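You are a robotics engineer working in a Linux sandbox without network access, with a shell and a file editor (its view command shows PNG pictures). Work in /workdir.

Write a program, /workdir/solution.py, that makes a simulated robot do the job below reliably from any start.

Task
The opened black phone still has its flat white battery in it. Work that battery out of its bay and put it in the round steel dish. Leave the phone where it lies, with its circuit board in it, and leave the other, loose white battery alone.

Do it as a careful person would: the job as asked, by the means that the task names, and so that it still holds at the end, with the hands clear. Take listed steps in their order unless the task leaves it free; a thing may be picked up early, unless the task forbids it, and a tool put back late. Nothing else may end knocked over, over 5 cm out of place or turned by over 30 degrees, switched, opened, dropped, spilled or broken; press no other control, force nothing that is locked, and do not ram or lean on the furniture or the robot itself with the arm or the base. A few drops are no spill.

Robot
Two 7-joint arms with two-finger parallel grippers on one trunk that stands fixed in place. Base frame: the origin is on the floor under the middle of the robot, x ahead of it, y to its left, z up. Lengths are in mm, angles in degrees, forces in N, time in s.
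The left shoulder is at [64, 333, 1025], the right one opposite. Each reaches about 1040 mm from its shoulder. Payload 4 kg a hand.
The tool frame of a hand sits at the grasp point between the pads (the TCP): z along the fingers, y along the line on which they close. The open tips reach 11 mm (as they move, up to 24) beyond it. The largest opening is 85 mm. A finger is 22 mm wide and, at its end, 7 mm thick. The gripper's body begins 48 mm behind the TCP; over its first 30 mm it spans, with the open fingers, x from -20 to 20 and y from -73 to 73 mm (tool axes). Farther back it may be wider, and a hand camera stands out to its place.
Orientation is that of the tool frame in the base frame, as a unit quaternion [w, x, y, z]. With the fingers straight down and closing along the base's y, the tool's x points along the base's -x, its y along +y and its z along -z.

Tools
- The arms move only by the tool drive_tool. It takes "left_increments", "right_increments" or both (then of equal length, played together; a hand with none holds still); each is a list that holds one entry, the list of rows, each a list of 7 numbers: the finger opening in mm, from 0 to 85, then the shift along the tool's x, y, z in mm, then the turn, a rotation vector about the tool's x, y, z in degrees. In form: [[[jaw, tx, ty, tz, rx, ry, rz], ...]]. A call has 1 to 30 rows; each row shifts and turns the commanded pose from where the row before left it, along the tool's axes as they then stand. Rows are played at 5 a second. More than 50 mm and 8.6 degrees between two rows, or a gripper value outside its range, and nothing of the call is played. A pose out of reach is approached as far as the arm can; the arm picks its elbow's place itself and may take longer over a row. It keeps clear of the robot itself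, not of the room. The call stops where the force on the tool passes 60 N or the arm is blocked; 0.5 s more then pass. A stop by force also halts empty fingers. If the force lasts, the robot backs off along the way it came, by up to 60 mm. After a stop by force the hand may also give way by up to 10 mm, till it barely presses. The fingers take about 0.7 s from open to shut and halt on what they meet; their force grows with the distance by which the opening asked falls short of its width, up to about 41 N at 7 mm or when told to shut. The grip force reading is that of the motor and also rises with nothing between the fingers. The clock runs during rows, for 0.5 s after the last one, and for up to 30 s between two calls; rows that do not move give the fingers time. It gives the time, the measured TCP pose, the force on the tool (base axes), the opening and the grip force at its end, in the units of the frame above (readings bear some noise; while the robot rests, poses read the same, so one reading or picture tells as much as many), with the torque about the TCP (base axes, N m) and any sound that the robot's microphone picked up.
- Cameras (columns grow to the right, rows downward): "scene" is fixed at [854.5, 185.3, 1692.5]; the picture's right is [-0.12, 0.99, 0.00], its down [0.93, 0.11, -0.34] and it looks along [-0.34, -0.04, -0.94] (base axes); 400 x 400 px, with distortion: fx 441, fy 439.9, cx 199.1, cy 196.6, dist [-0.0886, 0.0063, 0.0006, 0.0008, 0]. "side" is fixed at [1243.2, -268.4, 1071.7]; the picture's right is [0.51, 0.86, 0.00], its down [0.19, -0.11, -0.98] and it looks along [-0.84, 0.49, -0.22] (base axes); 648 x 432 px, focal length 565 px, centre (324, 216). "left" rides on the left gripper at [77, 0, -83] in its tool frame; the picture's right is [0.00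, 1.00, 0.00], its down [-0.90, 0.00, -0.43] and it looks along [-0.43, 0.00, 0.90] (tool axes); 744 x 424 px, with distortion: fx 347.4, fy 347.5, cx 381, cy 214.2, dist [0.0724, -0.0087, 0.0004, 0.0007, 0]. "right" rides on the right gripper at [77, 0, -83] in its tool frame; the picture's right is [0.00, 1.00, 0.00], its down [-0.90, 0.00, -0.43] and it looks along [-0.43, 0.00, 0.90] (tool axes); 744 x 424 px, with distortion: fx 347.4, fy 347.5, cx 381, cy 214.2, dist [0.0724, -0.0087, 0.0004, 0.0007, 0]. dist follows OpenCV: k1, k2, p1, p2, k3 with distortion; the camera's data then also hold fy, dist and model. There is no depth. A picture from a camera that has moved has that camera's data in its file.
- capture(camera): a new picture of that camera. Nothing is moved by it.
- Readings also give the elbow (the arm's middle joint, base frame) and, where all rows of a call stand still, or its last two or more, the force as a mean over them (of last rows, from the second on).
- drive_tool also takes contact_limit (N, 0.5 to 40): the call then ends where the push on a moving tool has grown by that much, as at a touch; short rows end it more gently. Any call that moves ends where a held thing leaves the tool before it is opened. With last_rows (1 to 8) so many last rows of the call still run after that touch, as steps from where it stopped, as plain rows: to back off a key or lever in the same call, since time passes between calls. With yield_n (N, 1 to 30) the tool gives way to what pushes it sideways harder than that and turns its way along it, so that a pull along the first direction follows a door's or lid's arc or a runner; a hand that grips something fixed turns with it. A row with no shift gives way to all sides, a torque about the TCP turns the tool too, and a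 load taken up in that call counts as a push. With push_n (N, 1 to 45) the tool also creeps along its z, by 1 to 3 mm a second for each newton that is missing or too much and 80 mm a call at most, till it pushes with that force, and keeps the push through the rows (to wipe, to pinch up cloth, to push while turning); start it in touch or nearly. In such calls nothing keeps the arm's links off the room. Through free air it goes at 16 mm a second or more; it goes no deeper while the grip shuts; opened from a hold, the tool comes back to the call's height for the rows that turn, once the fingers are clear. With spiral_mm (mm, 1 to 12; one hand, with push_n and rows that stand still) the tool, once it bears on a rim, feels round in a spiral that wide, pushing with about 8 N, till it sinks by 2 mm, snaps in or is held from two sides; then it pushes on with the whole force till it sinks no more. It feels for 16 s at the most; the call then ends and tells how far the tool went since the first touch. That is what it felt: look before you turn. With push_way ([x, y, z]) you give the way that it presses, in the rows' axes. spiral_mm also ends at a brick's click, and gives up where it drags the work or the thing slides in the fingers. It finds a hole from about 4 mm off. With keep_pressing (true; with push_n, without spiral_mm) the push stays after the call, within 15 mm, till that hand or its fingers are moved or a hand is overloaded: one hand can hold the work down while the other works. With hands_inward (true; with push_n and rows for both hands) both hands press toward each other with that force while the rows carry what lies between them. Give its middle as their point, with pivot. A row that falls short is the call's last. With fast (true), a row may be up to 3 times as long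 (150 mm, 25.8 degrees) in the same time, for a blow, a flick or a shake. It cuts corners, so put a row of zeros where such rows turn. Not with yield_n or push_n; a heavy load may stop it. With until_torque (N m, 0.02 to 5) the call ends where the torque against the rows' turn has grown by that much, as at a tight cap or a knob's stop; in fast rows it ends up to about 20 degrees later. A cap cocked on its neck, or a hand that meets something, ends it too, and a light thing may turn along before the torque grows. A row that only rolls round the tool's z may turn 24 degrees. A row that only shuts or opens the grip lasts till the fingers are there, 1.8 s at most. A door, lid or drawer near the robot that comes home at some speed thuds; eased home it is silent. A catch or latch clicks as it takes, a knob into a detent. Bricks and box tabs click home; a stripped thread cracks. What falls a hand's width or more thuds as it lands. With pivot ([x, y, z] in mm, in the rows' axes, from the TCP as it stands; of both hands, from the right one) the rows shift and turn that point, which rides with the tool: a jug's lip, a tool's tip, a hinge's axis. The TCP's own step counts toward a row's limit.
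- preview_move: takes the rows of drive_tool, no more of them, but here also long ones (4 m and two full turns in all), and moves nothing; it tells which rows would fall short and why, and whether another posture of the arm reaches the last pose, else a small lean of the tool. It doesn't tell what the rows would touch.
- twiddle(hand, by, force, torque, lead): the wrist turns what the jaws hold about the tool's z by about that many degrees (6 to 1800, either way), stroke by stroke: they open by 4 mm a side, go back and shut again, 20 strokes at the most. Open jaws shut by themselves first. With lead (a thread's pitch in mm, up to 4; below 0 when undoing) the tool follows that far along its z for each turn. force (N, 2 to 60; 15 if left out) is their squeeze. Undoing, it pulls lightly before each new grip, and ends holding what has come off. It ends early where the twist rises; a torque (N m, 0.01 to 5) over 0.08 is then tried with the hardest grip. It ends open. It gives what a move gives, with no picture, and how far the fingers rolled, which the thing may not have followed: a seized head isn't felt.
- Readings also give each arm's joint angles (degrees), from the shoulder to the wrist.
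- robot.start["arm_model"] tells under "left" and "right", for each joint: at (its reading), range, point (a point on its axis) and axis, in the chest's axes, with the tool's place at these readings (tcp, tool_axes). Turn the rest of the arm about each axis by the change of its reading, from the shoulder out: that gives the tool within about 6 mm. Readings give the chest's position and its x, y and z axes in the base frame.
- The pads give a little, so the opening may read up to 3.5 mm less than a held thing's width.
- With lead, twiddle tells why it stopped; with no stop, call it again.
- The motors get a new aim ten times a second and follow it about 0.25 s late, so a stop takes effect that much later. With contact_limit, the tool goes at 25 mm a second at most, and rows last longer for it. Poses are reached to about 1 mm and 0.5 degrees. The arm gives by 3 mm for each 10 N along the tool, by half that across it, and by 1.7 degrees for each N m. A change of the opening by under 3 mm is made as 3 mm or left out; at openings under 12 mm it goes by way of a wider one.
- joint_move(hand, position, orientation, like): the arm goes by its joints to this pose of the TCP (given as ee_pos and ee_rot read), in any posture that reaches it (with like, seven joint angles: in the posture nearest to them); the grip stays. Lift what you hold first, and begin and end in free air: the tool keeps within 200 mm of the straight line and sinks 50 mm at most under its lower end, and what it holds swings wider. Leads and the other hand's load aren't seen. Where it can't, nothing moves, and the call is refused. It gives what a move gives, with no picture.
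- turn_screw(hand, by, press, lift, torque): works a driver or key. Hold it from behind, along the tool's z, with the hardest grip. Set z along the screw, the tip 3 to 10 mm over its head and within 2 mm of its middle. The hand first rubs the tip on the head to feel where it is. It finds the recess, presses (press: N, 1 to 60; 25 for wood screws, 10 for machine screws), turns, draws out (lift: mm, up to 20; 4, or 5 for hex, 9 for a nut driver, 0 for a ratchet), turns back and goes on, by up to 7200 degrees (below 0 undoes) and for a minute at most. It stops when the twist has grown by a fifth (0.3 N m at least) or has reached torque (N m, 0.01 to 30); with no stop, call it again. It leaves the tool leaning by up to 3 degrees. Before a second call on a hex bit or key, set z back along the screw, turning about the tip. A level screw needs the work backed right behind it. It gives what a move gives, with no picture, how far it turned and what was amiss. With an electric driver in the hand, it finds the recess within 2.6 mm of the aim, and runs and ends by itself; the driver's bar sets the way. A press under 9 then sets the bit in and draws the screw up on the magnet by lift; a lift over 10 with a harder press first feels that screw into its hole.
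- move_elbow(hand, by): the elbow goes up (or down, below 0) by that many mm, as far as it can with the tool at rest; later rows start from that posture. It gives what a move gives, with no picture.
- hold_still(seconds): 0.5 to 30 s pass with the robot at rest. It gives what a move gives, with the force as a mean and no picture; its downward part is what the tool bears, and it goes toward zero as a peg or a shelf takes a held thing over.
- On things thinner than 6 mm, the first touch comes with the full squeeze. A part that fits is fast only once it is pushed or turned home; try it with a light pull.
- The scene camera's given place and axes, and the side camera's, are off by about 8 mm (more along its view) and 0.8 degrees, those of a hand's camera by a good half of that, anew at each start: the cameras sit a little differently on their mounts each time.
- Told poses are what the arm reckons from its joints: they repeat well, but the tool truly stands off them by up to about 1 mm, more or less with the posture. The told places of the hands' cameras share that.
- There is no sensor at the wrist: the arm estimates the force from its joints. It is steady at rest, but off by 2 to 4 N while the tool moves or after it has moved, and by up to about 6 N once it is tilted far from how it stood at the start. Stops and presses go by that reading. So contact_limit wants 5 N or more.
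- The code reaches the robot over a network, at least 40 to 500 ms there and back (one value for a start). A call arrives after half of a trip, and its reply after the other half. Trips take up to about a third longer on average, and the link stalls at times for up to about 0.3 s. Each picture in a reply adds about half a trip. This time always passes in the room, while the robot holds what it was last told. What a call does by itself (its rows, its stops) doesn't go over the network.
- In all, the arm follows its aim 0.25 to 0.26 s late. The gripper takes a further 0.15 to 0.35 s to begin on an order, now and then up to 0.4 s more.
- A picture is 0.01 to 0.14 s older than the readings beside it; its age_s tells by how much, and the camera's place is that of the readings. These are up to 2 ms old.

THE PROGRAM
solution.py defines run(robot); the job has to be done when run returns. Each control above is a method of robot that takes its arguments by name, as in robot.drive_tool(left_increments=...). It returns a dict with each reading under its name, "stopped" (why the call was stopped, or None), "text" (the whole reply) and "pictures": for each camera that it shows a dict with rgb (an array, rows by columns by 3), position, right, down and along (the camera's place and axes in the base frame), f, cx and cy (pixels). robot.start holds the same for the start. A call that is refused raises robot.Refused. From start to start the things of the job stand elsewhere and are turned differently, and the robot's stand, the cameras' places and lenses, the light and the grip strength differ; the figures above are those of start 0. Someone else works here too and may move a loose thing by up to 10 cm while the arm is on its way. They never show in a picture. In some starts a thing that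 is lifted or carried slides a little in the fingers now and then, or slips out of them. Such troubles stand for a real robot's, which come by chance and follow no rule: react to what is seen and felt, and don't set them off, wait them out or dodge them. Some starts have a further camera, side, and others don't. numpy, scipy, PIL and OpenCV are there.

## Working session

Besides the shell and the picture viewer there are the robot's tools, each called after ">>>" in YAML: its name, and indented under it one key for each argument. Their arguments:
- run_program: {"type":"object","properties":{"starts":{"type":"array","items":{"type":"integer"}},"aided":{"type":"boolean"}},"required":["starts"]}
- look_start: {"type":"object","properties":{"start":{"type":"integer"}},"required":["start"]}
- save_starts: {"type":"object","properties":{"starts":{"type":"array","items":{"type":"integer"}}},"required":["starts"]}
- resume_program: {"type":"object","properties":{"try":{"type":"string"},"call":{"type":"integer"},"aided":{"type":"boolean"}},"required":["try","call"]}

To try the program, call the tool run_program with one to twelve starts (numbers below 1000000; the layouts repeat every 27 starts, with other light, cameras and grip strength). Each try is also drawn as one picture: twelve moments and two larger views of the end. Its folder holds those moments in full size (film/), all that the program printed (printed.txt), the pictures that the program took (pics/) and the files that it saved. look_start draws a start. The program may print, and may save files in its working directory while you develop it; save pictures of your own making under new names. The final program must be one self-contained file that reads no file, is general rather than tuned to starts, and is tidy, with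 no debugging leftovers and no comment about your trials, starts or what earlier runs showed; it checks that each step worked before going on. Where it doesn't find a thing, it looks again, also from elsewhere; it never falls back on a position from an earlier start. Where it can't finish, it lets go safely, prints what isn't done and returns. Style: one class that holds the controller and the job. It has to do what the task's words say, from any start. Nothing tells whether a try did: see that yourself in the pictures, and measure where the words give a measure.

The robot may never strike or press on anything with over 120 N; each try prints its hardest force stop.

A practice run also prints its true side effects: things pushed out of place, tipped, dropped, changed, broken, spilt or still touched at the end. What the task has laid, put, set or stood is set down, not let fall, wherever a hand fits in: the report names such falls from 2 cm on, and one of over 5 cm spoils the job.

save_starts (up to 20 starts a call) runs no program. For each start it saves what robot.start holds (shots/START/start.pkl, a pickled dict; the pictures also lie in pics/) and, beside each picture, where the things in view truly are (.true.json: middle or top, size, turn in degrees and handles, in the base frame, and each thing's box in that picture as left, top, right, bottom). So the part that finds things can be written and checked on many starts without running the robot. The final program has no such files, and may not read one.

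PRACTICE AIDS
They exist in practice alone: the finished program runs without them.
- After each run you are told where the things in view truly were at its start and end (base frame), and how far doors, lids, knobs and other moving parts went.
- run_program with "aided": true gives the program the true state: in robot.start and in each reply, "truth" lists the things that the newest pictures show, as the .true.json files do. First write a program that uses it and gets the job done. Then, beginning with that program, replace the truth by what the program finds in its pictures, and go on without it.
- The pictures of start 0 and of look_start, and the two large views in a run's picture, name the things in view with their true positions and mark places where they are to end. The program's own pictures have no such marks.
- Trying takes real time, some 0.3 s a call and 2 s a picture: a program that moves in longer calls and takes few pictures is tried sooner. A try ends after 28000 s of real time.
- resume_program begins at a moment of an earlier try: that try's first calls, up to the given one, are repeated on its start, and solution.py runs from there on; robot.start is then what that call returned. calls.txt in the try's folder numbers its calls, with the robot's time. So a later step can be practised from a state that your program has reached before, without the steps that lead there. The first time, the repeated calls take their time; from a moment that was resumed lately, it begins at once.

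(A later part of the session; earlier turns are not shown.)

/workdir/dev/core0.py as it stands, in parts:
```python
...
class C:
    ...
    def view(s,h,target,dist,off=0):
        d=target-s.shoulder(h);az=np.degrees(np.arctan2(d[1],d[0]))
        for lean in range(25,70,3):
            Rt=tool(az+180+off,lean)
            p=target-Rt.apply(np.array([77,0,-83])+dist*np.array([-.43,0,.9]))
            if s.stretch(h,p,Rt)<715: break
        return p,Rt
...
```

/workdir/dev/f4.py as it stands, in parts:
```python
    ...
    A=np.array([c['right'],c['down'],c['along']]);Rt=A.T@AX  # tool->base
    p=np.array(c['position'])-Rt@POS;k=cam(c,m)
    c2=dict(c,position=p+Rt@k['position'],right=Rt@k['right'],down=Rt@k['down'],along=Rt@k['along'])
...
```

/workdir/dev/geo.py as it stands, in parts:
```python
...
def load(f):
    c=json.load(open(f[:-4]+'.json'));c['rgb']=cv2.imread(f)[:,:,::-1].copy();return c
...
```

View /workdir/view/m1.png

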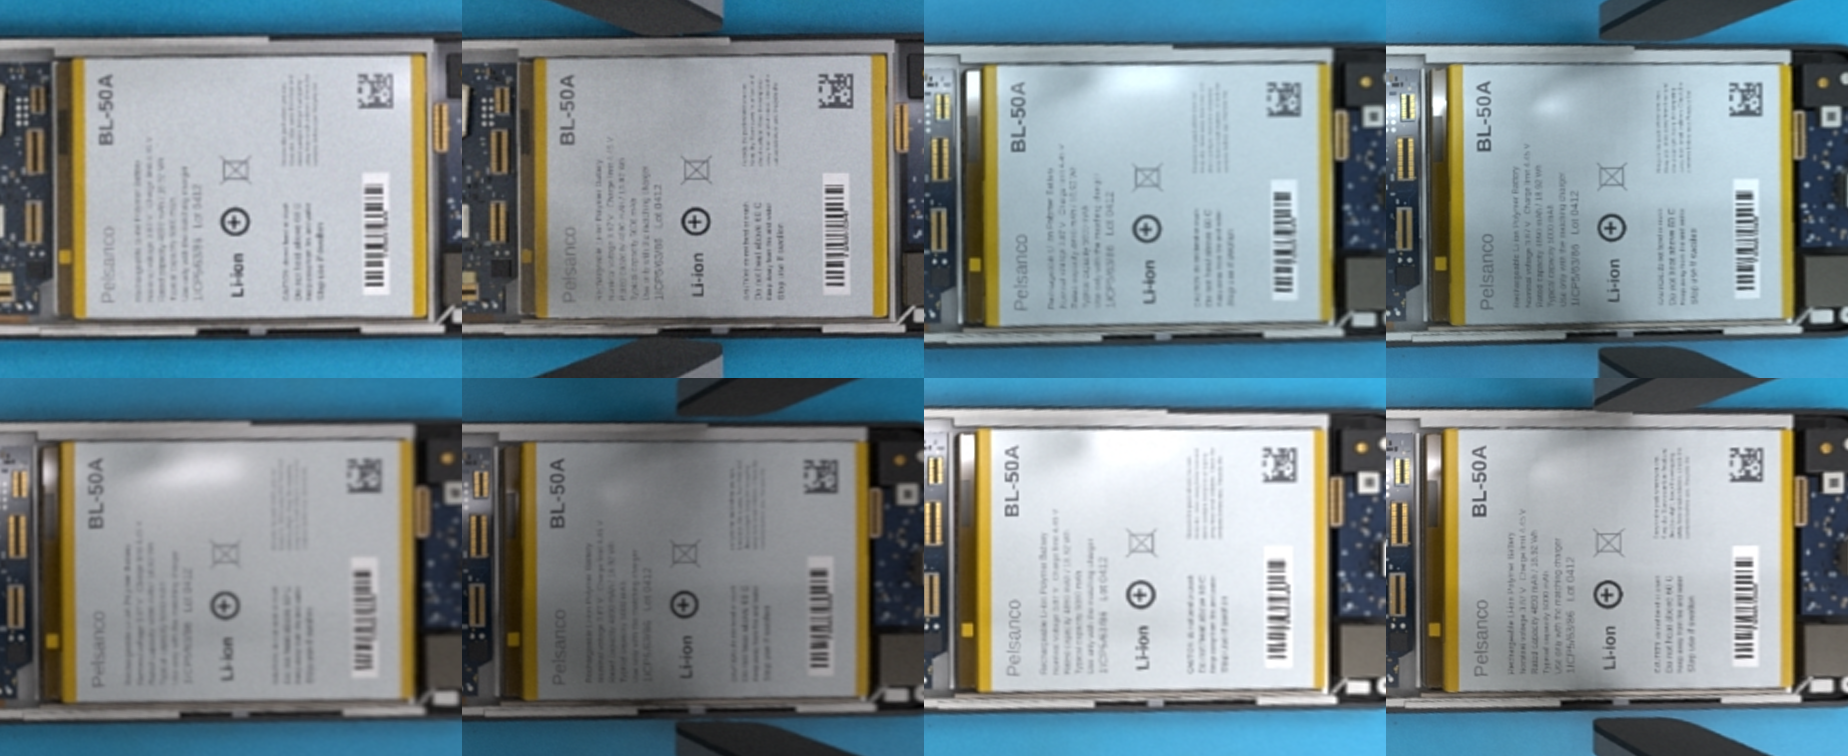

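```bash
cd /workdir && cat > dev/vis.py <<'E'
import cv2
import numpy as np
from scipy.optimize import least_squares
from scipy.spatial.transform import Rotation

UP = np.array([0.0, 0.0, 1.0])
TABLE = 760.0
LABEL_HALF = (39.5, 31.0)
DISH_RADIUS, DISH_HEIGHT = 74.0, 42.0
CAMERA_PLACE = np.array([77.0, 0.0, -83.0])
CAMERA_AXES = np.array([[0.0, 1.0, 0.0], [-0.9028, 0.0, -0.43], [-0.43, 0.0, 0.9028]])
PAD_EDGES = [((-6, 0, 0), (7, 0, 0), 12), ((10, 2, 1.8), (10, 6, 1.8), 6),
             ((11, 6.6, 4), (11, 6.6, 35), 16), ((11, 1.5, 4), (11, 1.5, 35), 16),
             ((11, 2.5, 37.4), (11, 6.5, 37.4), 6), ((-11, 0.1, 5), (-11, 0.1, 35), 16)]


def turn(axes, angles):
    return Rotation.from_euler(axes, angles, degrees=True)


def tip_reach(gap):
    return float(np.interp(gap, [0, 20, 40, 55, 64, 70, 85], [24.1, 24.0, 22.4, 20.1, 18.3, 16.6, 11.0]))


def project(view, points):
    d = np.asarray(points, float) - view["position"]
    depth = d @ np.asarray(view["along"])
    depth = np.where(depth > 1, depth, 1e-3)
    x, y = d @ np.asarray(view["right"]) / depth, d @ np.asarray(view["down"]) / depth
    k1, k2, p1, p2, k3 = view.get("dist", [0] * 5)
    r2 = np.minimum(x * x + y * y, 1.7)
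    gain = 1 + r2 * (k1 + r2 * (k2 + r2 * k3))
    u = x * gain + 2 * p1 * x * y + p2 * (r2 + 2 * x * x)
    v = y * gain + 2 * p2 * x * y + p1 * (r2 + 2 * y * y)
    pixels = np.stack([view["f"] * u + view["cx"], view.get("fy", view["f"]) * v + view["cy"]], -1)
    return np.where((r2 < 1.7)[..., None], pixels, -9.0)


def sample(image, pixels):
    pixels = pixels.astype(np.float32)
    return cv2.remap(image, pixels[..., 0], pixels[..., 1], cv2.INTER_LINEAR)


def whiteness(rgb):
    return rgb.min(-1)


def yellowness(rgb):
    return np.maximum(rgb[..., :2].min(-1) - rgb[..., 2], 0)


def greyness(rgb):
    return rgb.min(-1) / (rgb.max(-1) + 8)


def plan_view(view, centre, radius, cell):
    """The picture redrawn on the level plane through centre; columns run along x, rows along y."""
    ticks = np.arange(-round(radius / cell), round(radius / cell) + 1) * cell
    x, y = np.meshgrid(ticks, ticks)
    points = centre + np.stack([x, y, 0 * x], -1)
    pixels = project(view, points)
    blur = max(0.5, 0.4 * cell * view["f"] / np.linalg.norm(centre - view["position"]))
    rgb = cv2.GaussianBlur(view["rgb"].astype(np.float32), (0, 0), blur)
    return sample(rgb, pixels), sample(np.ones(rgb.shape[:2], np.float32), pixels) > 0.99, points


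def peaks(score, count, spacing):
    score = score.copy()
    for _ in range(count):
        row, column = np.unravel_index(score.argmax(), score.shape)
        if score[row, column] <= 0:
            return
        yield row, column
        cv2.circle(score, (int(column), int(row)), int(spacing), 0, -1)


def label_guesses(view, centre, radius, cell):
    rgb, seen, points = plan_view(view, centre, radius + 50, cell)
    layers = np.dstack([whiteness(rgb), yellowness(rgb), whiteness(rgb) ** 2, seen]).astype(np.float32)
    size = len(rgb)
    best, heading = np.zeros((size, size), np.float32), np.zeros((size, size))
    for yaw in range(0, 180, 3):
        warp = cv2.getRotationMatrix2D((size // 2, size // 2), yaw, 1)
        turned = cv2.warpAffine(layers, warp, (size, size))

        def box(length, width):
            return cv2.blur(turned, (int(length / cell) // 2 * 2 + 1, int(width / cell) // 2 * 2 + 1))

        label, across, beside = box(72, 56), box(2, 62), box(76, 4)
        ends = [np.roll(across, k * round(41 / cell), 1) for k in (-1, 1)]
        sides = [np.roll(beside, k * round(35 / cell), 0) for k in (-1, 1)]
        white = label[..., 0]
        stripes = np.minimum(*[white - end[..., 0] + end[..., 1] - label[..., 1] for end in ends])
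        edges = sum(np.clip(white - side[..., 0], -20, 0.6 * white) for side in sides) / 4
        mottle = np.sqrt(np.maximum(label[..., 2] - white ** 2, 0))
        score = (stripes + edges - 2 * mottle) / (white + 40) * (np.minimum(*ends)[..., 3] > 0.9)
        score = cv2.warpAffine(score, warp, (size, size), flags=cv2.INTER_LINEAR | cv2.WARP_INVERSE_MAP)
        heading[score > best] = yaw
        best = np.maximum(best, score)
    return [(points[i], heading[i], best[i]) for i in peaks(best, 4, 50 / cell)]


def fit_edges(rgb, outline, strength, guess, slack, spans):
    """Fits an outline to the edges in a picture."""
    image = cv2.GaussianBlur(rgb.astype(np.float32), (0, 0), 0.8)
    fit = np.array(guess, float)
    for span in spans:
        pixels, normals = outline(fit)
        offsets = np.arange(-span, span + 0.01, 0.25)
        line = pixels[:, None] + offsets[:, None] * normals[:, None]
        inner, outer = (sample(image, line + k * normals[:, None]) for k in (-0.8, 0.8))
        power = strength(inner, outer)
        top = power.argmax(1)
        found = pixels + offsets[top, None] * normals
        inside = ((pixels > span + 1) & (pixels < np.array(rgb.shape[1::-1]) - span - 2)).all(1)
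        weight = np.clip(power.max(1), 0, 1) * (top > 0) * (top < len(offsets) - 1) * inside

        def misses(values):
            return ((outline(values)[0] - found) * normals).sum(1)

        fit = least_squares(lambda v: np.r_[weight * misses(v), (v - guess) / slack], fit,
                            loss="cauchy", f_scale=0.7).x
    return fit, weight * (abs(misses(fit)) < 1.5)


def edge_pixels(view, points, tangents):
    pixels = project(view, points)
    step = project(view, points + tangents) - pixels
    return pixels, step[:, ::-1] * [-1, 1] / (np.linalg.norm(step, axis=1)[:, None] + 1e-9)


def mounted(picture, mount, place=np.zeros(3), rotation=Rotation.identity()):
    right, down, along = (rotation * Rotation.from_rotvec(mount[3:], degrees=True)).apply(CAMERA_AXES)
    return dict(picture, position=place + rotation.apply(CAMERA_PLACE + mount[:3]),
                right=right, down=down, along=along)


def fit_mount(picture, gap):
    points, tangents = [], []
    for side in (-1, 1):
        for start, end, count in PAD_EDGES:
            edge = (np.linspace(start, end, count) + [0, gap / 2, -tip_reach(gap)]) * [1, side, -1]
            points += list(edge)
            tangents += [edge[1] - edge[0]] * count
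    points, tangents = np.array(points), np.array(tangents)

    def strength(inner, outer):
        return np.linalg.norm(np.sqrt(outer) - np.sqrt(inner), axis=-1) / 0.6

    nominal = mounted(picture, np.zeros(6))
    normals = edge_pixels(nominal, points, tangents)[1]
    shifts = np.mgrid[-10:11, -10:11, -20:21:2].reshape(3, -1).T @ CAMERA_AXES
    pixels = project(nominal, points - shifts[:, None])
    image = cv2.GaussianBlur(picture["rgb"].astype(np.float32), (0, 0), 1.3)
    score = np.sqrt(strength(sample(image, pixels - normals), sample(image, pixels + normals))).mean(1)
    mount, support = fit_edges(picture["rgb"], lambda m: edge_pixels(mounted(picture, m), points, tangents),
                               strength, np.r_[shifts[score.argmax()], 0, 0, 0],
                               np.array([9, 9, 9, 0.4, 0.4, 0.4]), (4, 2.5, 2))
    return mount, support.mean()


def fit_label(view, centre, yaw):
    length, width = LABEL_HALF
    points, tangents, kind = [], [], []
    for k in (-1, 1):
        for v in np.linspace(-28, 28, 16):
            points.append((k * length, v, 0)), tangents.append((0, k, 0)), kind.append(0)
        for u in np.linspace(-36, 36, 12):
            points.append((u, k * width, 0)), tangents.append((-k, 0, 0)), kind.append(1)
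        for u in np.r_[np.linspace(-41.7, -40.3, 5), np.linspace(40.3, 41.7, 5)]:
            points.append((u, k * width, 0)), tangents.append((-k, 0, 0)), kind.append(2)
    points, tangents, kind = np.array(points), np.array(tangents), np.array(kind)
    white = np.median(whiteness(sample(view["rgb"], project(view, centre + turn("z", yaw).apply(0.7 * points))[None])))

    def outline(pose):
        rotation = turn("ZYX", pose[3:])
        return edge_pixels(view, pose[:3] + rotation.apply(points), rotation.apply(tangents))

    def strength(inner, outer):
        paler, yellower = whiteness(inner) - whiteness(outer), yellowness(inner) - yellowness(outer)
        return np.choose(kind[:, None], [-yellower, 0.6 * paler, 1.5 * yellower]) / (0.25 * white + 1)

    scale = view["f"] / np.linalg.norm(centre - view["position"])
    pose, support = fit_edges(view["rgb"], outline, strength, np.r_[centre, yaw, 0, 0],
                              np.array([9, 9, 4, 9, 1.5, 1.5]), (4 * scale, 2.5 * scale, 2.5, 2.5))
    return pose, [support[kind == k].mean() for k in range(3)]


def dish_guesses(view, centre, radius, cell):
    rgb, seen, points = plan_view(view, centre, radius + DISH_RADIUS + 20, cell)
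    grey = np.clip((greyness(rgb) - 0.4) / 0.25, 0, 1) * np.clip(whiteness(rgb) / 50, 0, 1) * seen
    ticks = np.arange(-int(95 / cell), int(95 / cell) + 1) * cell
    distance = np.hypot(*np.meshgrid(ticks, ticks))
    means, shares = [], []
    for mask in (distance < DISH_RADIUS - 4, (distance > DISH_RADIUS + 3) & (distance < DISH_RADIUS + 18)):
        kernel = (mask / mask.sum()).astype(np.float32)
        share = cv2.filter2D(seen.astype(np.float32), -1, kernel, borderType=cv2.BORDER_CONSTANT)
        means.append(cv2.filter2D(grey.astype(np.float32), -1, kernel, borderType=cv2.BORDER_CONSTANT) / (share + 1e-3))
        shares.append(share)
    score = (2 * means[0] - 1 - means[1]) * (shares[0] > 0.5)
    return [(points[i], score[i]) for i in peaks(score, 3, 80 / cell)]


def fit_rim(view, centre):
    angles = np.radians(np.arange(0, 360, 4))
    radial = np.c_[np.cos(angles), np.sin(angles), 0 * angles]
    tangents = np.cross(UP, radial)

    def outline(place):
        return edge_pixels(view, place + DISH_RADIUS * radial, tangents)

    def strength(inner, outer):
        return (greyness(inner) - greyness(outer)) / 0.12

    scale = view["f"] / np.linalg.norm(centre - view["position"])
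    place, support = fit_edges(view["rgb"], outline, strength, centre, np.array([20, 20, 3]),
                               (8 * scale, 4 * scale, 3))
    return place, support.mean()
E
cat > dev/t1.py <<'E'
import sys;sys.path.insert(0,'dev')
from vis import *
import pickle,json,glob,time
np.set_printoptions(suppress=True,precision=2,linewidth=200)
def truth(s):
    th={}
    for f in glob.glob(f'shots/{s}/pics/*.true.json'):
        for t in json.load(open(f))['things']: th[t['name']]=np.array(t['centre'])
    return th
if __name__=='__main__':
  for s in [*range(27),*range(100,120)]:
    d=pickle.load(open(f'shots/{s}/start.pkl','rb'));th=truth(s);v=d['pictures']['scene'];t=time.time()
    g=label_guesses(v,np.array([750,0,769.]),550,2.5);t1=time.time()-t
    D=dish_guesses(v,np.array([750,100,802.]),550,3)
    print(s,' | '.join('%s %d %.2f'%((p-th['phone battery'])[:2].round(),y,sc) for p,y,sc in g[:3]),'   DISH',' | '.join('%s %.2f'%((p-th['steel parts dish'])[:2].round(),sc) for p,sc in D[:2]),'%.1f'%t1)
E
python dev/t1.py
```

```text
0 [-10.  -6.] 0 0.51 | [ 45. 278.] 0 0.43 | [ 30. 456.] 0 0.32    DISH [-16. -11.] 0.93 | [ 125. -581.] 0.56 1.5
1 [14. 18.] 0 0.43 | [104. 261.] 0 0.41 | [232. 481.] 75 0.37    DISH [19. 10.] 0.65 | [ 352. -191.] 0.38 1.4
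2 [10. 12.] 0 0.46 | [217. 269.] 162 0.39 | [210. 319.] 33 0.29    DISH [10.  4.] 0.96 | [121. 190.] 0.28 1.4
3 [-26. 367.] 0 0.50 | [-3. 17.] 0 0.46 | [ 90. 404.] 6 0.42    DISH [0. 8.] 0.99 | [201.   5.] 0.50 1.5
4 [ 4. -4.] 90 0.63 | [ 92. 422.] 0 0.45 | [-23. 452.] 0 0.43    DISH [ 1. -3.] 0.96 | [256.  84.] 0.38 1.3
5 [ 2. 15.] 0 0.49 | [ 92. 408.] 0 0.39 | [ 80. 575.] 0 0.34    DISH [ 0. 11.] 0.85 | [-150. -319.] 0.29 1.4
6 [328. -62.] 0 0.47 | [-2.  8.] 0 0.45 | [274. 551.] 75 0.44    DISH [-8.  4.] 0.94 | [199. -35.] 0.39 1.3
7 [7. 6.] 90 0.46 | [-23. 231.] 0 0.39 | [ 97. 241.] 0 0.28    DISH [5. 5.] 0.87 | [ 38. 197.] 0.31 1.4
8 [-3. -0.] 90 0.52 | [ 80. 452.] 0 0.48 | [-36. 480.] 0 0.43    DISH [-8.  1.] 0.90 | [295.  76.] 0.78 1.4
9 [ 17. -10.] 0 0.49 | [102. 447.] 0 0.46 | [ 94. 552.] 0 0.44    DISH [ 17. -16.] 0.68 | [ -94. -373.] 0.32 1.4
10 [-16.   8.] 0 0.44 | [ 72. 210.] 0 0.32 | [-120.  428.] 105 0.30    DISH [-18.  -1.] 0.74 | [ 297. -175.] 0.37 1.3
11 [  4. -14.] 0 0.43 | [267.  13.] 0 0.38 | [ 82. 496.] 12 0.37    DISH [  0. -22.] 0.92 | [291. -16.] 0.39 1.4
12 [350. -74.] 174 0.51 | [-3.  6.] 0 0.46 | [167. 304.] 0 0.45    DISH [-4.  2.] 0.67 | [380. -76.] 0.63 1.5
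13 [-6. 16.] 0 0.37 | [ 80. 591.] 15 0.32 | [174. 696.] 75 0.30    DISH [-2.  1.] 0.96 | [202. -71.] 0.38 1.5
14 [282.  80.] 0 0.52 | [ -8. 488.] 0 0.48 | [107. 476.] 0 0.46    DISH [ 20. -12.] 0.73 | [353.  81.] 0.65 1.4
15 [-30. 464.] 0 0.46 | [-3.  1.] 0 0.43 | [-263.  654.] 15 0.12    DISH [-5.  1.] 0.79 | [-230. -215.] 0.25 1.4
16 [  2. -11.] 0 0.51 | [ 72. 622.] 0 0.33 | [ 77. 572.] 21 0.32    DISH [ -4. -13.] 0.90 | [-208. -382.] 0.27 1.4
17 [ -3. -12.] 0 0.47 | [ 84. 466.] 0 0.42 | [-30. 490.] 0 0.41    DISH [ -4. -14.] 0.90 | [-220. -284.] 0.31 1.4
18 [-13.   2.] 90 0.45 | [-38. 374.] 177 0.37 | [ 80. 382.] 0 0.36    DISH [-11.  -7.] 0.97 | [ 271. -133.] 0.54 1.4
19 [ 77. 442.] 0 0.37 | [254.  70.] 0 0.37 | [-6.  2.] 0 0.37    DISH [-7. -3.] 0.87 | [-394. -633.] 0.51 1.4
20 [-0. 12.] 0 0.43 | [204. 304.] 147 0.36 | [202. 362.] 42 0.35    DISH [-1.  6.] 0.96 | [ 272. -141.] 0.40 1.4
21 [-13.  -9.] 0 0.49 | [ 80. 424.] 0 0.47 | [-38. 446.] 0 0.40    DISH [-11.  -9.] 0.88 | [163.  60.] 0.57 1.2
22 [ 8. 14.] 90 0.48 | [168. 318.] 0 0.46 | [153. 468.] 0 0.37    DISH [11. 16.] 0.79 | [-130.  178.] 0.25 1.3
23 [360. -62.] 0 0.47 | [ 7. 16.] 0 0.46 | [177. 306.] 6 0.43    DISH [ 4. 13.] 0.90 | [ 292. -146.] 0.39 1.3
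24 [-6.  3.] 0 0.47 | [ 87. 243.] 0 0.44 | [-33. 243.] 0 0.37    DISH [-5. -3.] 0.92 | [  34. -594.] 0.49 1.4
25 [ 92. 483.] 0 0.45 | [ 2. 18.] 0 0.42 | [ 84. 638.] 0 0.39    DISH [ 4. 13.] 0.99 | [ 58. 175.] 0.39 1.4
26 [ 4. 14.] 0 0.50 | [ 92. 219.] 0 0.46 | [-26. 234.] 0 0.41    DISH [5. 3.] 0.56 | [ 290. -198.] 0.40 1.3
100 [-8.  5.] 0 0.49 | [ 82. 442.] 0 0.42 | [-33. 475.] 0 0.37    DISH [-7.  3.] 0.95 | [-106.  441.] 0.38 1.4
101 [-3. -6.] 0 0.52 | [ 92. 202.] 0 0.38 | [210. 317.] 0 0.36    DISH [-1. -9.] 0.91 | [ 269. -159.] 0.55 1.4
102 [10.  6.] 0 0.49 | [ 94. 444.] 0 0.47 | [-23. 461.] 0 0.41    DISH [7. 9.] 0.82 | [-332. -240.] 0.32 1.5
103 [13. 11.] 0 0.51 | [170. 304.] 0 0.50 | [290. 406.] 165 0.45    DISH [11. 10.] 0.90 | [374. -23.] 0.48 1.4
104 [-10.  -4.] 0 0.44 | [160. 291.] 0 0.43 | [274. 388.] 0 0.33    DISH [-17.  -5.] 0.98 | [ 280. -158.] 0.36 1.5
105 [-3. -2.] 0 0.43 | [ 84. 246.] 0 0.43 | [-30. 236.] 0 0.33    DISH [ -2. -12.] 0.84 | [ 280. -180.] 0.39 1.5
106 [12.  0.] 0 0.46 | [ 94. 458.] 0 0.42 | [-23. 493.] 0 0.38    DISH [10. -2.] 0.98 | [-188. -488.] 0.55 1.5
107 [14. 12.] 0 0.47 | [102. 216.] 0 0.46 | [-13. 242.] 0 0.42    DISH [14. -1.] 0.68 | [ 302. -202.] 0.39 1.3
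108 [0. 8.] 0 0.45 | [ 58. 284.] 0 0.37 | [170. 364.] 147 0.35    DISH [-1.  4.] 0.93 | [341. -86.] 0.49 1.4
109 [ 4. 16.] 0 0.38 | [ 92. 251.] 0 0.38 | [204. 481.] 75 0.35    DISH [4. 7.] 0.67 | [ 340. -188.] 0.37 1.4
110 [-0.  9.] 0 0.50 | [207. 286.] 0 0.36 | [204. 236.] 159 0.27    DISH [-5.  7.] 0.91 | [ 244. -140.] 0.52 1.4
111 [-16.  -0.] 0 0.47 | [-43. 344.] 0 0.43 | [ 70. 390.] 0 0.39    DISH [-15.  -7.] 0.97 | [192. -10.] 0.60 1.5
112 [7. 9.] 0 0.51 | [ 94. 452.] 0 0.47 | [-20. 472.] 0 0.41    DISH [7. 3.] 0.93 | [-68. 426.] 0.37 1.5
113 [ -6. -20.] 0 0.47 | [ 82. 398.] 171 0.46 | [ 74. 472.] 21 0.42    DISH [ -6. -25.] 0.95 | [342. -34.] 0.55 1.5
114 [6. 1.] 0 0.49 | [ 46. 331.] 0 0.43 | [156. 411.] 15 0.36    DISH [4. 1.] 0.87 | [214. -41.] 0.54 1.4
115 [-16.  -2.] 0 0.42 | [437. 546.] 90 0.36 | [-546.  551.] 90 0.28    DISH [-22.  -7.] 0.95 | [ 266. -139.] 0.37 1.4
116 [ 87. 460.] 0 0.39 | [-0.  2.] 0 0.39 | [267.  74.] 0 0.39    DISH [ 1. -2.] 0.93 | [ 25. 400.] 0.49 1.4
117 [-10.  10.] 0 0.49 | [ 77. 470.] 0 0.44 | [254. 110.] 0 0.37    DISH [374.  11.] 0.66 | [-4.  5.] 0.63 1.4
118 [ 7. 10.] 0 0.38 | [ 92. 213.] 0 0.30 | [207. 290.] 6 0.29    DISH [ 3. -4.] 0.61 | [ 315. -172.] 0.38 1.3
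119 [267.  30.] 0 0.46 | [ 2. -2.] 0 0.45 | [ 72. 510.] 21 0.38    DISH [-6. -7.] 0.87 | [150. 320.] 0.48 1.3
```

```bash
cd /workdir && python - <<'E'
import re
s=open('dev/vis.py').read()
a=s.index('def label_guesses');b=s.index('def fit_edges')
s=s[:a]+'''def label_guesses(view, centre, radius, cell, housed):
    rgb, seen, points = plan_view(view, centre, radius + 70, cell)
    layers = np.dstack([whiteness(rgb), yellowness(rgb), whiteness(rgb) ** 2, seen]).astype(np.float32)
    size = len(rgb)
    best, heading = np.zeros((size, size), np.float32), np.zeros((size, size))

    def box(image, length, width):
        return cv2.blur(image, (int(length / cell) // 2 * 2 + 1, int(width / cell) // 2 * 2 + 1))

    def pair(image, distance, axis):
        return [np.roll(image, k * round(distance / cell), axis) for k in (-1, 1)]

    for yaw in range(0, 180, 3):
        warp = cv2.getRotationMatrix2D((size // 2, size // 2), yaw, 1)
        turned, colour = (cv2.warpAffine(image, warp, (size, size)) for image in (layers, rgb))
        label, ends = box(turned, 72, 56), pair(box(turned, 2, 62), 41, 1)
        white = label[..., 0]
        score = np.minimum(*[white - end[..., 0] + end[..., 1] - label[..., 1] for end in ends])
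        score += sum(np.clip(white - side[..., 0], -20, 0.6 * white) for side in pair(box(turned, 76, 4), 35, 0)) / 4
        score -= 2 * np.sqrt(np.maximum(label[..., 2] - white ** 2, 0))
        if housed:
            boards = box(colour, 18, 60)
            dark = 2 * whiteness(boards) - 3 * brightest(boards)
            score += np.minimum(*pair(dark, 57, 1)) + white
        score *= np.clip((greyness(box(colour, 72, 56)) - 0.5) / 0.2, 0, 1) / (white + 40)
        score *= np.minimum(*ends)[..., 3] > 0.9
        score = cv2.warpAffine(score, warp, (size, size), flags=cv2.INTER_LINEAR | cv2.WARP_INVERSE_MAP)
        heading[score > best] = yaw
        best = np.maximum(best, score)
    return [(points[i], heading[i], best[i]) for i in peaks(best, 3, 50 / cell)]


'''+s[b:]
s=s.replace('''    return rgb.min(-1)

''','''    return np.minimum(np.minimum(rgb[..., 0], rgb[..., 1]), rgb[..., 2])


def brightest(rgb):
    return np.maximum(np.maximum(rgb[..., 0], rgb[..., 1]), rgb[..., 2])

''').replace("rgb.min(-1) / (rgb.max(-1) + 8)","whiteness(rgb) / (brightest(rgb) + 4)")
s=s.replace('''    grey = np.clip((greyness(rgb) - 0.4) / 0.25, 0, 1) * np.clip(whiteness(rgb) / 50, 0, 1) * seen
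''','''    grey = np.clip((greyness(rgb) - 0.4) / 0.25, 0, 1) * seen
''')
open('dev/vis.py','w').write(s)
E
sed -i 's/550,2.5)/550,2.5,True)/' dev/t1.py && python dev/t1.py
```

```text
0 [ -8. -16.] 87 0.74 | [-502.  -92.] 30 0.35 | [-512.  516.] 78 0.32    DISH [-16. -11.] 0.90 | [ 125. -581.] 0.58 2.1
1 [14. 11.] 90 0.69 | [377. 526.] 123 0.65 | [320. 516.] 105 0.49    DISH [16.  7.] 0.60 | [ 349. -191.] 0.40 2.5
2 [12.  2.] 84 0.70 | [-413. -151.] 42 0.28 | [-233. -164.] 120 0.25    DISH [10.  4.] 0.93 | [121. 190.] 0.29 2.1
3 [-3. 10.] 90 0.83 | [-503.  420.] 114 0.52 | [-506.  504.] 18 0.28    DISH [0. 8.] 0.98 | [201.   5.] 0.51 1.8
4 [ 4. -4.] 90 0.95 | [-593.  722.] 90 0.47 | [-578. -138.] 93 0.34    DISH [ 1. -6.] 0.90 | [256.  84.] 0.49 2.1
5 [-436. -238.] 132 0.64 | [-413. -155.] 156 0.57 | [-418. -410.] 9 0.54    DISH [ 0. 11.] 0.79 | [-150. -319.] 0.27 1.9
6 [-489.  348.] 84 0.52 | [-352.  406.] 123 0.50 | [381. 421.] 24 0.45    DISH [-8.  4.] 0.89 | [196. -35.] 0.40 1.9
7 [7. 8.] 90 0.59 | [-438. -254.] 153 0.48 | [-260. -386.] 138 0.42    DISH [5. 5.] 0.80 | [ 35. 197.] 0.29 1.8
8 [-3.  2.] 90 0.81 | [-593.  734.] 90 0.39 | [-463.  217.] 156 0.38    DISH [-8.  1.] 0.85 | [292.  76.] 0.78 1.8
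9 [ 20. -18.] 90 0.69 | [-558.  572.] 105 0.53 | [-410.  630.] 63 0.50    DISH [ 17. -16.] 0.65 | [ -94. -373.] 0.27 1.7
10 [444. 396.] 141 0.71 | [-18.   0.] 90 0.69 | [377. 490.] 132 0.56    DISH [-18.  -1.] 0.67 | [ 294. -178.] 0.39 1.9
11 [  2. -22.] 90 0.67 | [-536.  540.] 30 0.60 | [-488.  616.] 102 0.51    DISH [  0. -22.] 0.87 | [291. -19.] 0.39 1.7
12 [-3. -2.] 90 0.80 | [-526. -492.] 84 0.51 | [390. 254.] 120 0.37    DISH [377. -79.] 0.64 | [-4.  2.] 0.64 1.8
13 [367. 744.] 117 0.56 | [-610. -302.] 78 0.52 | [-6. 11.] 90 0.47    DISH [-2.  1.] 0.93 | [ 385. -482.] 0.40 1.9
14 [ 14. -17.] 96 0.49 | [-580.  390.] 99 0.41 | [-326. -334.] 45 0.39    DISH [ 20. -12.] 0.69 | [353.  78.] 0.65 2.0
15 [ -0. -12.] 78 0.55 | [-476.  134.] 33 0.23 | [-548. -314.] 96 0.22    DISH [-5.  1.] 0.75 | [  37. -572.] 0.26 1.8
16 [  4. -18.] 90 0.68 | [-470.  342.] 144 0.25 | [-473.  274.] 168 0.25    DISH [ -4. -13.] 0.83 | [-205. -385.] 0.24 1.7
17 [-480. -217.] 150 0.70 | [ -0. -20.] 90 0.57 | [-426. -310.] 114 0.57    DISH [ -4. -14.] 0.78 | [-220. -287.] 0.28 1.9
18 [310. 349.] 0 0.65 | [-13.   2.] 90 0.63 | [-500.  472.] 120 0.53    DISH [-11.  -7.] 0.94 | [ 271. -133.] 0.54 2.0
19 [-336. -500.] 0 0.46 | [-343. -378.] 75 0.42 | [-408. -270.] 0 0.41    DISH [-7. -3.] 0.79 | [ 437. -414.] 0.52 2.0
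20 [-0.  2.] 90 0.74 | [387. 517.] 90 0.66 | [327. 510.] 87 0.51    DISH [-1.  6.] 0.93 | [ 272. -144.] 0.40 2.1
21 [-16. -19.] 96 0.63 | [-566. -366.] 93 0.37 | [-486.  206.] 144 0.35    DISH [-11.  -9.] 0.84 | [163.  60.] 0.57 2.2
22 [ 8. 14.] 90 0.84 | [-484.  404.] 111 0.47 | [-414. -294.] 15 0.41    DISH [11. 16.] 0.76 | [  98. -479.] 0.25 2.2
23 [10.  8.] 90 0.78 | [432. 606.] 129 0.63 | [377. 591.] 108 0.61    DISH [ 4. 13.] 0.83 | [ 292. -146.] 0.39 2.2
24 [-8. -7.] 90 0.63 | [-448.  503.] 72 0.42 | [-398.  500.] 69 0.35    DISH [-2. -3.] 0.83 | [  34. -594.] 0.51 2.5
25 [-0. 10.] 96 0.62 | [-510. -297.] 81 0.39 | [327. 426.] 138 0.35    DISH [ 4. 13.] 0.99 | [ 55. 175.] 0.40 2.5
26 [-348.  509.] 156 0.52 | [4. 4.] 90 0.50 | [-398.  402.] 57 0.48    DISH [5. 3.] 0.52 | [ 290. -198.] 0.40 2.4
100 [-6. -2.] 90 0.82 | [-340.  695.] 66 0.68 | [-438.  480.] 39 0.58    DISH [-7.  3.] 0.92 | [-106.  441.] 0.38 2.5
101 [ -6. -13.] 90 0.80 | [327. 390.] 0 0.68 | [274. 490.] 99 0.57    DISH [-1. -9.] 0.84 | [ 269. -159.] 0.55 2.5
102 [-478. -322.] 147 0.69 | [ 7. -4.] 96 0.65 | [-458. -229.] 159 0.52    DISH [10.  9.] 0.78 | [-335.  288.] 0.27 2.5
103 [16.  4.] 81 0.68 | [420. 284.] 0 0.63 | [-137. -249.] 42 0.35    DISH [11. 10.] 0.86 | [371. -23.] 0.48 2.1
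104 [-10. -12.] 90 0.74 | [-326.  598.] 69 0.45 | [-363.  501.] 69 0.44    DISH [-17.  -5.] 0.95 | [ 280. -161.] 0.40 1.8
105 [-273.  560.] 48 0.71 | [ -3. -10.] 90 0.58 | [-360.  488.] 144 0.57    DISH [ -2. -12.] 0.74 | [ 280. -180.] 0.40 1.8
106 [397. 773.] 129 0.56 | [342. 758.] 108 0.55 | [12. -7.] 90 0.53    DISH [10. -2.] 0.97 | [-194. -491.] 0.56 1.8
107 [14.  4.] 90 0.66 | [-338.  509.] 156 0.57 | [300. 484.] 87 0.52    DISH [14. -1.] 0.63 | [ 302. -202.] 0.39 1.9
108 [-2. -2.] 90 0.70 | [295. 354.] 3 0.60 | [-515.  -94.] 90 0.58    DISH [-1.  4.] 0.88 | [338. -86.] 0.51 2.0
109 [2. 8.] 90 0.62 | [377. 526.] 123 0.56 | [320. 516.] 105 0.46    DISH [4. 4.] 0.65 | [ 337. -191.] 0.40 2.3
110 [-0.  2.] 90 0.73 | [324. 254.] 0 0.63 | [-513.  429.] 87 0.54    DISH [-2.  7.] 0.86 | [ 244. -143.] 0.51 2.3
111 [307. 252.] 0 0.65 | [-13.  -8.] 84 0.62 | [260. 582.] 105 0.56    DISH [-15.  -7.] 0.95 | [192. -10.] 0.60 2.2
112 [7. 2.] 90 0.72 | [-293.  744.] 51 0.59 | [-430.  686.] 96 0.46    DISH [7. 3.] 0.89 | [-68. 429.] 0.36 2.2
113 [ -3. -28.] 90 0.72 | [317. 535.] 0 0.70 | [312. 485.] 0 0.51    DISH [ -6. -25.] 0.93 | [342. -34.] 0.55 2.2
114 [336. 576.] 99 0.64 | [ 6. -9.] 90 0.58 | [-386.  -42.] 27 0.39    DISH [4. 1.] 0.83 | [214. -41.] 0.54 2.6
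115 [-508.  556.] 81 0.65 | [-16. -12.] 90 0.65 | [430. 458.] 150 0.64    DISH [-22.  -7.] 0.91 | [ 263. -142.] 0.40 2.6
116 [-3. -6.] 102 0.54 | [-483.  412.] 153 0.27 | [ 34. 724.] 147 0.22    DISH [ 1. -2.] 0.91 | [ 25. 400.] 0.47 2.3
117 [-10.   2.] 90 0.68 | [-523.  602.] 18 0.36 | [-446.  684.] 84 0.35    DISH [374.  11.] 0.68 | [-4.  5.] 0.60 2.5
118 [4. 0.] 90 0.56 | [474. 400.] 126 0.53 | [-510. -594.] 81 0.50    DISH [ 3. -4.] 0.54 | [ 312. -175.] 0.39 2.5
119 [-606. -314.] 159 0.67 | [-406.  626.] 51 0.62 | [  4. -10.] 90 0.60    DISH [-6. -7.] 0.77 | [150. 320.] 0.48 2.6
```

```bash
cd /workdir && python - <<'E'
s=open('dev/vis.py').read()
a=s.index('def label_guesses');b=s.index('def fit_edges')
s=s[:a]+'''def scan(view, centre, radius, cell, rate):
    rgb, seen, points = plan_view(view, centre, radius + 70, cell)
    white = whiteness(rgb)
    layers = np.dstack([white, white ** 2, yellowness(rgb), greyish(rgb)]).astype(np.float32)
    size = len(rgb)
    best, heading = np.zeros((size, size), np.float32), np.zeros((size, size))
    for yaw in range(0, 180, 3):
        warp = cv2.getRotationMatrix2D((size // 2, size // 2), yaw, 1)
        turned = cv2.warpAffine(layers, warp, (size, size))
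        shown = cv2.warpAffine(seen.astype(np.float32), warp, (size, size))

        def boxes(length, width, along=0, across=0, image=turned):
            mean = cv2.blur(image, (int(length / cell) // 2 * 2 + 1, int(width / cell) // 2 * 2 + 1))
            mean = np.moveaxis(np.atleast_3d(mean), 2, 0)
            if along == across == 0:
                return mean
            return [np.roll(mean, (k * round(across / cell), k * round(along / cell)), (1, 2)) for k in (-1, 1)]

        score = rate(boxes) * (boxes(86, 64, image=shown)[0] > 0.97)
        score = cv2.warpAffine(score, warp, (size, size), flags=cv2.INTER_LINEAR | cv2.WARP_INVERSE_MAP)
        heading[score > best] = yaw
        best = np.maximum(best, score)
    return [(points[i], heading[i], best[i]) for i in peaks(best, 3, 50 / cell)]


def rate_label(boxes):
    white, square, yellow, grey = boxes(72, 56)
    score = np.minimum(*[white - end[0] + end[2] - yellow for end in boxes(2, 62, along=41)])
    score += sum(np.clip(white - side[0], -20, 0.6 * white) for side in boxes(76, 4, across=35)) / 4
    score -= 2 * np.sqrt(np.maximum(square - white ** 2, 0))
    return score * grey ** 2 / (white + 40)


def rate_phone(boxes):
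    white, _, _, grey = boxes(72, 56)
    boards = np.minimum(*[np.maximum(white - end[0], 0) * end[3] for end in boxes(18, 56, along=54)]) / (white + 40)
    narrow = np.minimum(*[1 - side[3] for side in boxes(110, 12, across=48)])
    return grey * boards * narrow


'''+s[b:]
s=s.replace('''def plan_view''','''def greyish(rgb):
    return np.clip((greyness(rgb) - 0.4) / 0.25, 0, 1)


def plan_view''')
s=s.replace("np.clip((greyness(rgb) - 0.4) / 0.25, 0, 1) * seen","greyish(rgb) * seen")
s=s.replace("(2 * means[0] - 1 - means[1]) * (shares[0] > 0.5)","(2 * means[0] - 1 - means[1]) * shares[1] * (shares[0] > 0.5)")
open('dev/vis.py','w').write(s)
s=open('dev/t1.py').read()
s=s.replace("label_guesses(v,np.array([750,0,769.]),550,2.5,True)","scan(v,np.array([750,0,769.]),550,3,rate_phone)").replace("'%s %.2f'%((p-th['steel parts dish'])[:2].round(),sc)","'%s %.2f %.2f'%((p-th['steel parts dish'])[:2].round(),sc,fit_rim(v,p)[1])")
open('dev/t1.py','w').write(s)
E
python dev/t1.py
```

```text
0 [ -8. -13.] 90 0.47 | [ 106. -229.] 9 0.19 | [ 97. 518.] 15 0.08    DISH [-16. -11.] 0.90 1.00 | [ 125. -578.] 0.30 0.15 1.3
1 [15. 10.] 90 0.45 | [ 126. -221.] 0 0.08 | [  78. -218.] 138 0.04    DISH [16.  7.] 0.60 0.74 | [ 349. -191.] 0.40 0.32 1.1
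2 [11.  4.] 90 0.45 | [188. 439.] 27 0.10 | [-67. 439.] 153 0.08    DISH [10.  4.] 0.93 1.00 | [  76. -473.] 0.28 0.12 0.8
3 [-4. 11.] 90 0.49 | [278. 275.] 111 0.19 | [ 110. -211.] 0 0.17    DISH [0. 8.] 0.98 0.98 | [201.   5.] 0.26 0.14 1.0
4 [ 6. -2.] 90 0.47 | [297. 346.] 144 0.17 | [-543. -179.] 63 0.03    DISH [ 1. -6.] 0.90 1.00 | [-230. -342.] 0.25 0.20 0.9
5 [2. 8.] 90 0.44 | [-163.  551.] 54 0.06 | [ 188. -106.] 117 0.04    DISH [ 0. 11.] 0.79 1.00 | [-150. -319.] 0.27 0.28 1.1
6 [-3. -2.] 90 0.38 | [ 117. -224.] 15 0.14 | [360. 448.] 69 0.07    DISH [-8.  4.] 0.89 1.00 | [196. -35.] 0.40 0.27 1.1
7 [9. 8.] 90 0.43 | [168. -85.] 144 0.03 | [ 6. 56.] 42 0.03    DISH [5. 5.] 0.80 1.00 | [-217. -373.] 0.26 0.32 1.2
8 [-3.  2.] 90 0.46 | [303. 368.] 159 0.24 | [-156. -265.] 90 0.04    DISH [-8.  1.] 0.85 1.00 | [289.  79.] 0.33 0.12 1.3
9 [ 18. -18.] 90 0.41 | [-552. -210.] 66 0.03 | [-144. -129.] 99 0.03    DISH [ 17. -16.] 0.65 0.83 | [ -94. -373.] 0.27 0.26 0.9
10 [-16.  -3.] 90 0.45 | [ 101. -228.] 0 0.13 | [  44. -228.] 0 0.08    DISH [-18.  -1.] 0.67 0.90 | [ 294. -178.] 0.39 0.33 0.8
11 [  4. -24.] 90 0.46 | [235. 627.] 27 0.05 | [ 118. -252.] 0 0.05    DISH [  0. -22.] 0.87 1.00 | [291. -19.] 0.39 0.32 0.9
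12 [-4. -2.] 90 0.47 | [386. 241.] 138 0.20 | [ 116. -230.] 9 0.10    DISH [-4.  2.] 0.64 0.76 | [374. -79.] 0.35 0.18 0.9
13 [-5.  7.] 90 0.42 | [ 100. -218.] 0 0.07 | [ -59. -452.] 90 0.04    DISH [-2.  1.] 0.93 1.00 | [199. -71.] 0.39 0.35 1.0
14 [ 16. -18.] 90 0.31 | [310. 381.] 117 0.23 | [ 130. -243.] 0 0.18    DISH [ 20. -12.] 0.69 0.99 | [353.  78.] 0.33 0.13 0.9
15 [-3. -6.] 90 0.38 | [  75. -231.] 18 0.15 | [ 135. -138.] 90 0.04    DISH [-5.  1.] 0.75 1.00 | [-230. -215.] 0.22 0.21 0.9
16 [  3. -17.] 90 0.43 | [ 99. 673.] 21 0.08 | [ 162. -140.] 66 0.03    DISH [ -4. -13.] 0.83 1.00 | [-205. -385.] 0.24 0.23 0.9
17 [ -3. -18.] 90 0.43 | [-174.  576.] 48 0.06 | [192. -84.] 114 0.03    DISH [ -4. -14.] 0.78 1.00 | [-220. -287.] 0.28 0.34 1.0
18 [-13.   4.] 90 0.46 | [  95. -206.] 6 0.16 | [  44. -209.] 18 0.09    DISH [-11.  -7.] 0.94 1.00 | [ 268. -133.] 0.40 0.19 1.2
19 [-7. -7.] 90 0.23 | [ 107. -229.] 0 0.15 | [-10.  41.] 54 0.06    DISH [-7. -3.] 0.79 0.96 | [-178.  189.] 0.37 0.35 1.2
20 [-1.  6.] 90 0.44 | [ 110. -222.] 0 0.08 | [ 176. -330.] 114 0.05    DISH [-1.  6.] 0.93 1.00 | [ 272. -144.] 0.40 0.28 1.2
21 [-12. -16.] 90 0.42 | [ 105. -244.] 0 0.19 | [306. 347.] 138 0.14    DISH [-11.  -9.] 0.84 1.00 | [160.  60.] 0.36 0.16 1.1
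22 [ 8. 16.] 90 0.45 | [ 119. -212.] 0 0.11 | [  71. -209.] 132 0.03    DISH [11. 16.] 0.76 0.89 | [  98. -479.] 0.25 0.08 0.8
23 [10. 10.] 90 0.46 | [-350. -164.] 60 0.05 | [-119. -125.] 144 0.03    DISH [ 4. 13.] 0.83 1.00 | [ 292. -146.] 0.39 0.28 0.8
24 [-6. -5.] 90 0.44 | [  48. -224.] 18 0.08 | [  90. -200.] 30 0.06    DISH [-2. -3.] 0.83 1.00 | [  34. -594.] 0.26 0.09 0.8
25 [ 2. 12.] 90 0.46 | [ 113. -213.] 0 0.10 | [ -67. -438.] 0 0.06    DISH [ 4. 13.] 0.99 1.00 | [ 55. 175.] 0.40 0.25 0.9
26 [3. 4.] 90 0.41 | [-153. -497.] 111 0.06 | [ 150. -215.] 51 0.04    DISH [5. 3.] 0.52 0.80 | [ 290. -198.] 0.40 0.28 0.9
100 [-7. -1.] 90 0.46 | [-79. 674.] 24 0.09 | [-124.  692.] 147 0.03    DISH [-7.  3.] 0.92 1.00 | [-244. -333.] 0.25 0.21 0.9
101 [ -4. -12.] 90 0.48 | [302. 162.] 123 0.13 | [ 110. -240.] 0 0.09    DISH [-1. -9.] 0.84 1.00 | [ 266. -156.] 0.32 0.13 0.8
102 [ 9. -1.] 90 0.41 | [ -36. -535.] 90 0.18 | [ 129. -232.] 0 0.15    DISH [10.  9.] 0.78 0.99 | [-329. -243.] 0.26 0.25 0.8
103 [14.  1.] 90 0.37 | [ 131. -221.] 0 0.15 | [404. 241.] 129 0.08    DISH [11. 10.] 0.86 1.00 | [368. -23.] 0.33 0.12 0.8
104 [-11. -11.] 90 0.45 | [ 109. -233.] 9 0.11 | [  61. -239.] 27 0.06    DISH [-17.  -5.] 0.95 1.00 | [ 280. -161.] 0.40 0.25 0.9
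105 [ -3. -11.] 90 0.44 | [ 108. -239.] 0 0.05 | [-177. -608.] 129 0.04    DISH [ -2. -12.] 0.74 1.00 | [ 280. -180.] 0.40 0.31 0.8
106 [11. -9.] 90 0.42 | [ 104. -213.] 27 0.08 | [-151. -276.] 81 0.05    DISH [10. -2.] 0.97 1.00 | [ 55. 163.] 0.39 0.29 0.9
107 [15.  4.] 90 0.45 | [-156. -524.] 117 0.06 | [ 129. -227.] 12 0.06    DISH [14. -1.] 0.63 0.77 | [ 302. -202.] 0.39 0.28 0.9
108 [-2. -1.] 90 0.42 | [274. 239.] 126 0.11 | [ 19. 548.] 30 0.09    DISH [-1.  4.] 0.88 1.00 | [ 158. -566.] 0.37 0.22 0.8
109 [6. 7.] 90 0.44 | [ 120. -218.] 3 0.08 | [ 156. -119.] 75 0.04    DISH [4. 4.] 0.65 0.75 | [ 337. -191.] 0.40 0.34 0.8
110 [2. 1.] 90 0.48 | [ 119. -227.] 0 0.13 | [299. 139.] 123 0.12    DISH [-2.  7.] 0.86 1.00 | [ 241. -140.] 0.29 0.07 0.8
111 [-16. -10.] 90 0.42 | [272. 473.] 69 0.12 | [ 101. -235.] 0 0.11    DISH [-15.  -7.] 0.95 1.00 | [189. -10.] 0.40 0.19 0.8
112 [6. 1.] 90 0.44 | [294. 355.] 132 0.14 | [-150. -377.] 117 0.04    DISH [7. 3.] 0.89 1.00 | [-236. -315.] 0.22 0.22 0.8
113 [ -4. -28.] 90 0.42 | [299. 311.] 132 0.12 | [314. 557.] 24 0.08    DISH [ -6. -25.] 0.93 1.00 | [339. -34.] 0.33 0.09 0.9
114 [ 6. -8.] 90 0.46 | [360. 241.] 108 0.19 | [ 126. -236.] 0 0.16    DISH [4. 1.] 0.83 1.00 | [214. -41.] 0.27 0.08 0.9
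115 [-15. -10.] 90 0.43 | [ 105. -232.] 12 0.11 | [  57. -238.] 159 0.06    DISH [-22.  -7.] 0.91 1.00 | [ 263. -142.] 0.40 0.35 0.9
116 [ 0. -7.] 90 0.39 | [ 114. -226.] 0 0.14 | [-57. 704.] 147 0.07    DISH [ 1. -2.] 0.91 1.00 | [  91. -524.] 0.29 0.21 1.0
117 [-12.   3.] 90 0.45 | [279. 396.] 120 0.23 | [ -6. 711.] 27 0.10    DISH [-4.  5.] 0.60 0.80 | [374.  11.] 0.35 0.07 0.8
118 [5. 3.] 90 0.44 | [ 125. -228.] 0 0.13 | [  68. -228.] 0 0.08    DISH [ 3. -4.] 0.54 0.86 | [ 312. -175.] 0.39 0.26 0.8
119 [  1. -12.] 90 0.38 | [ 121. -237.] 0 0.14 | [-83. 648.] 144 0.07    DISH [-6. -7.] 0.77 1.00 | [  78. -565.] 0.25 0.19 0.8
```

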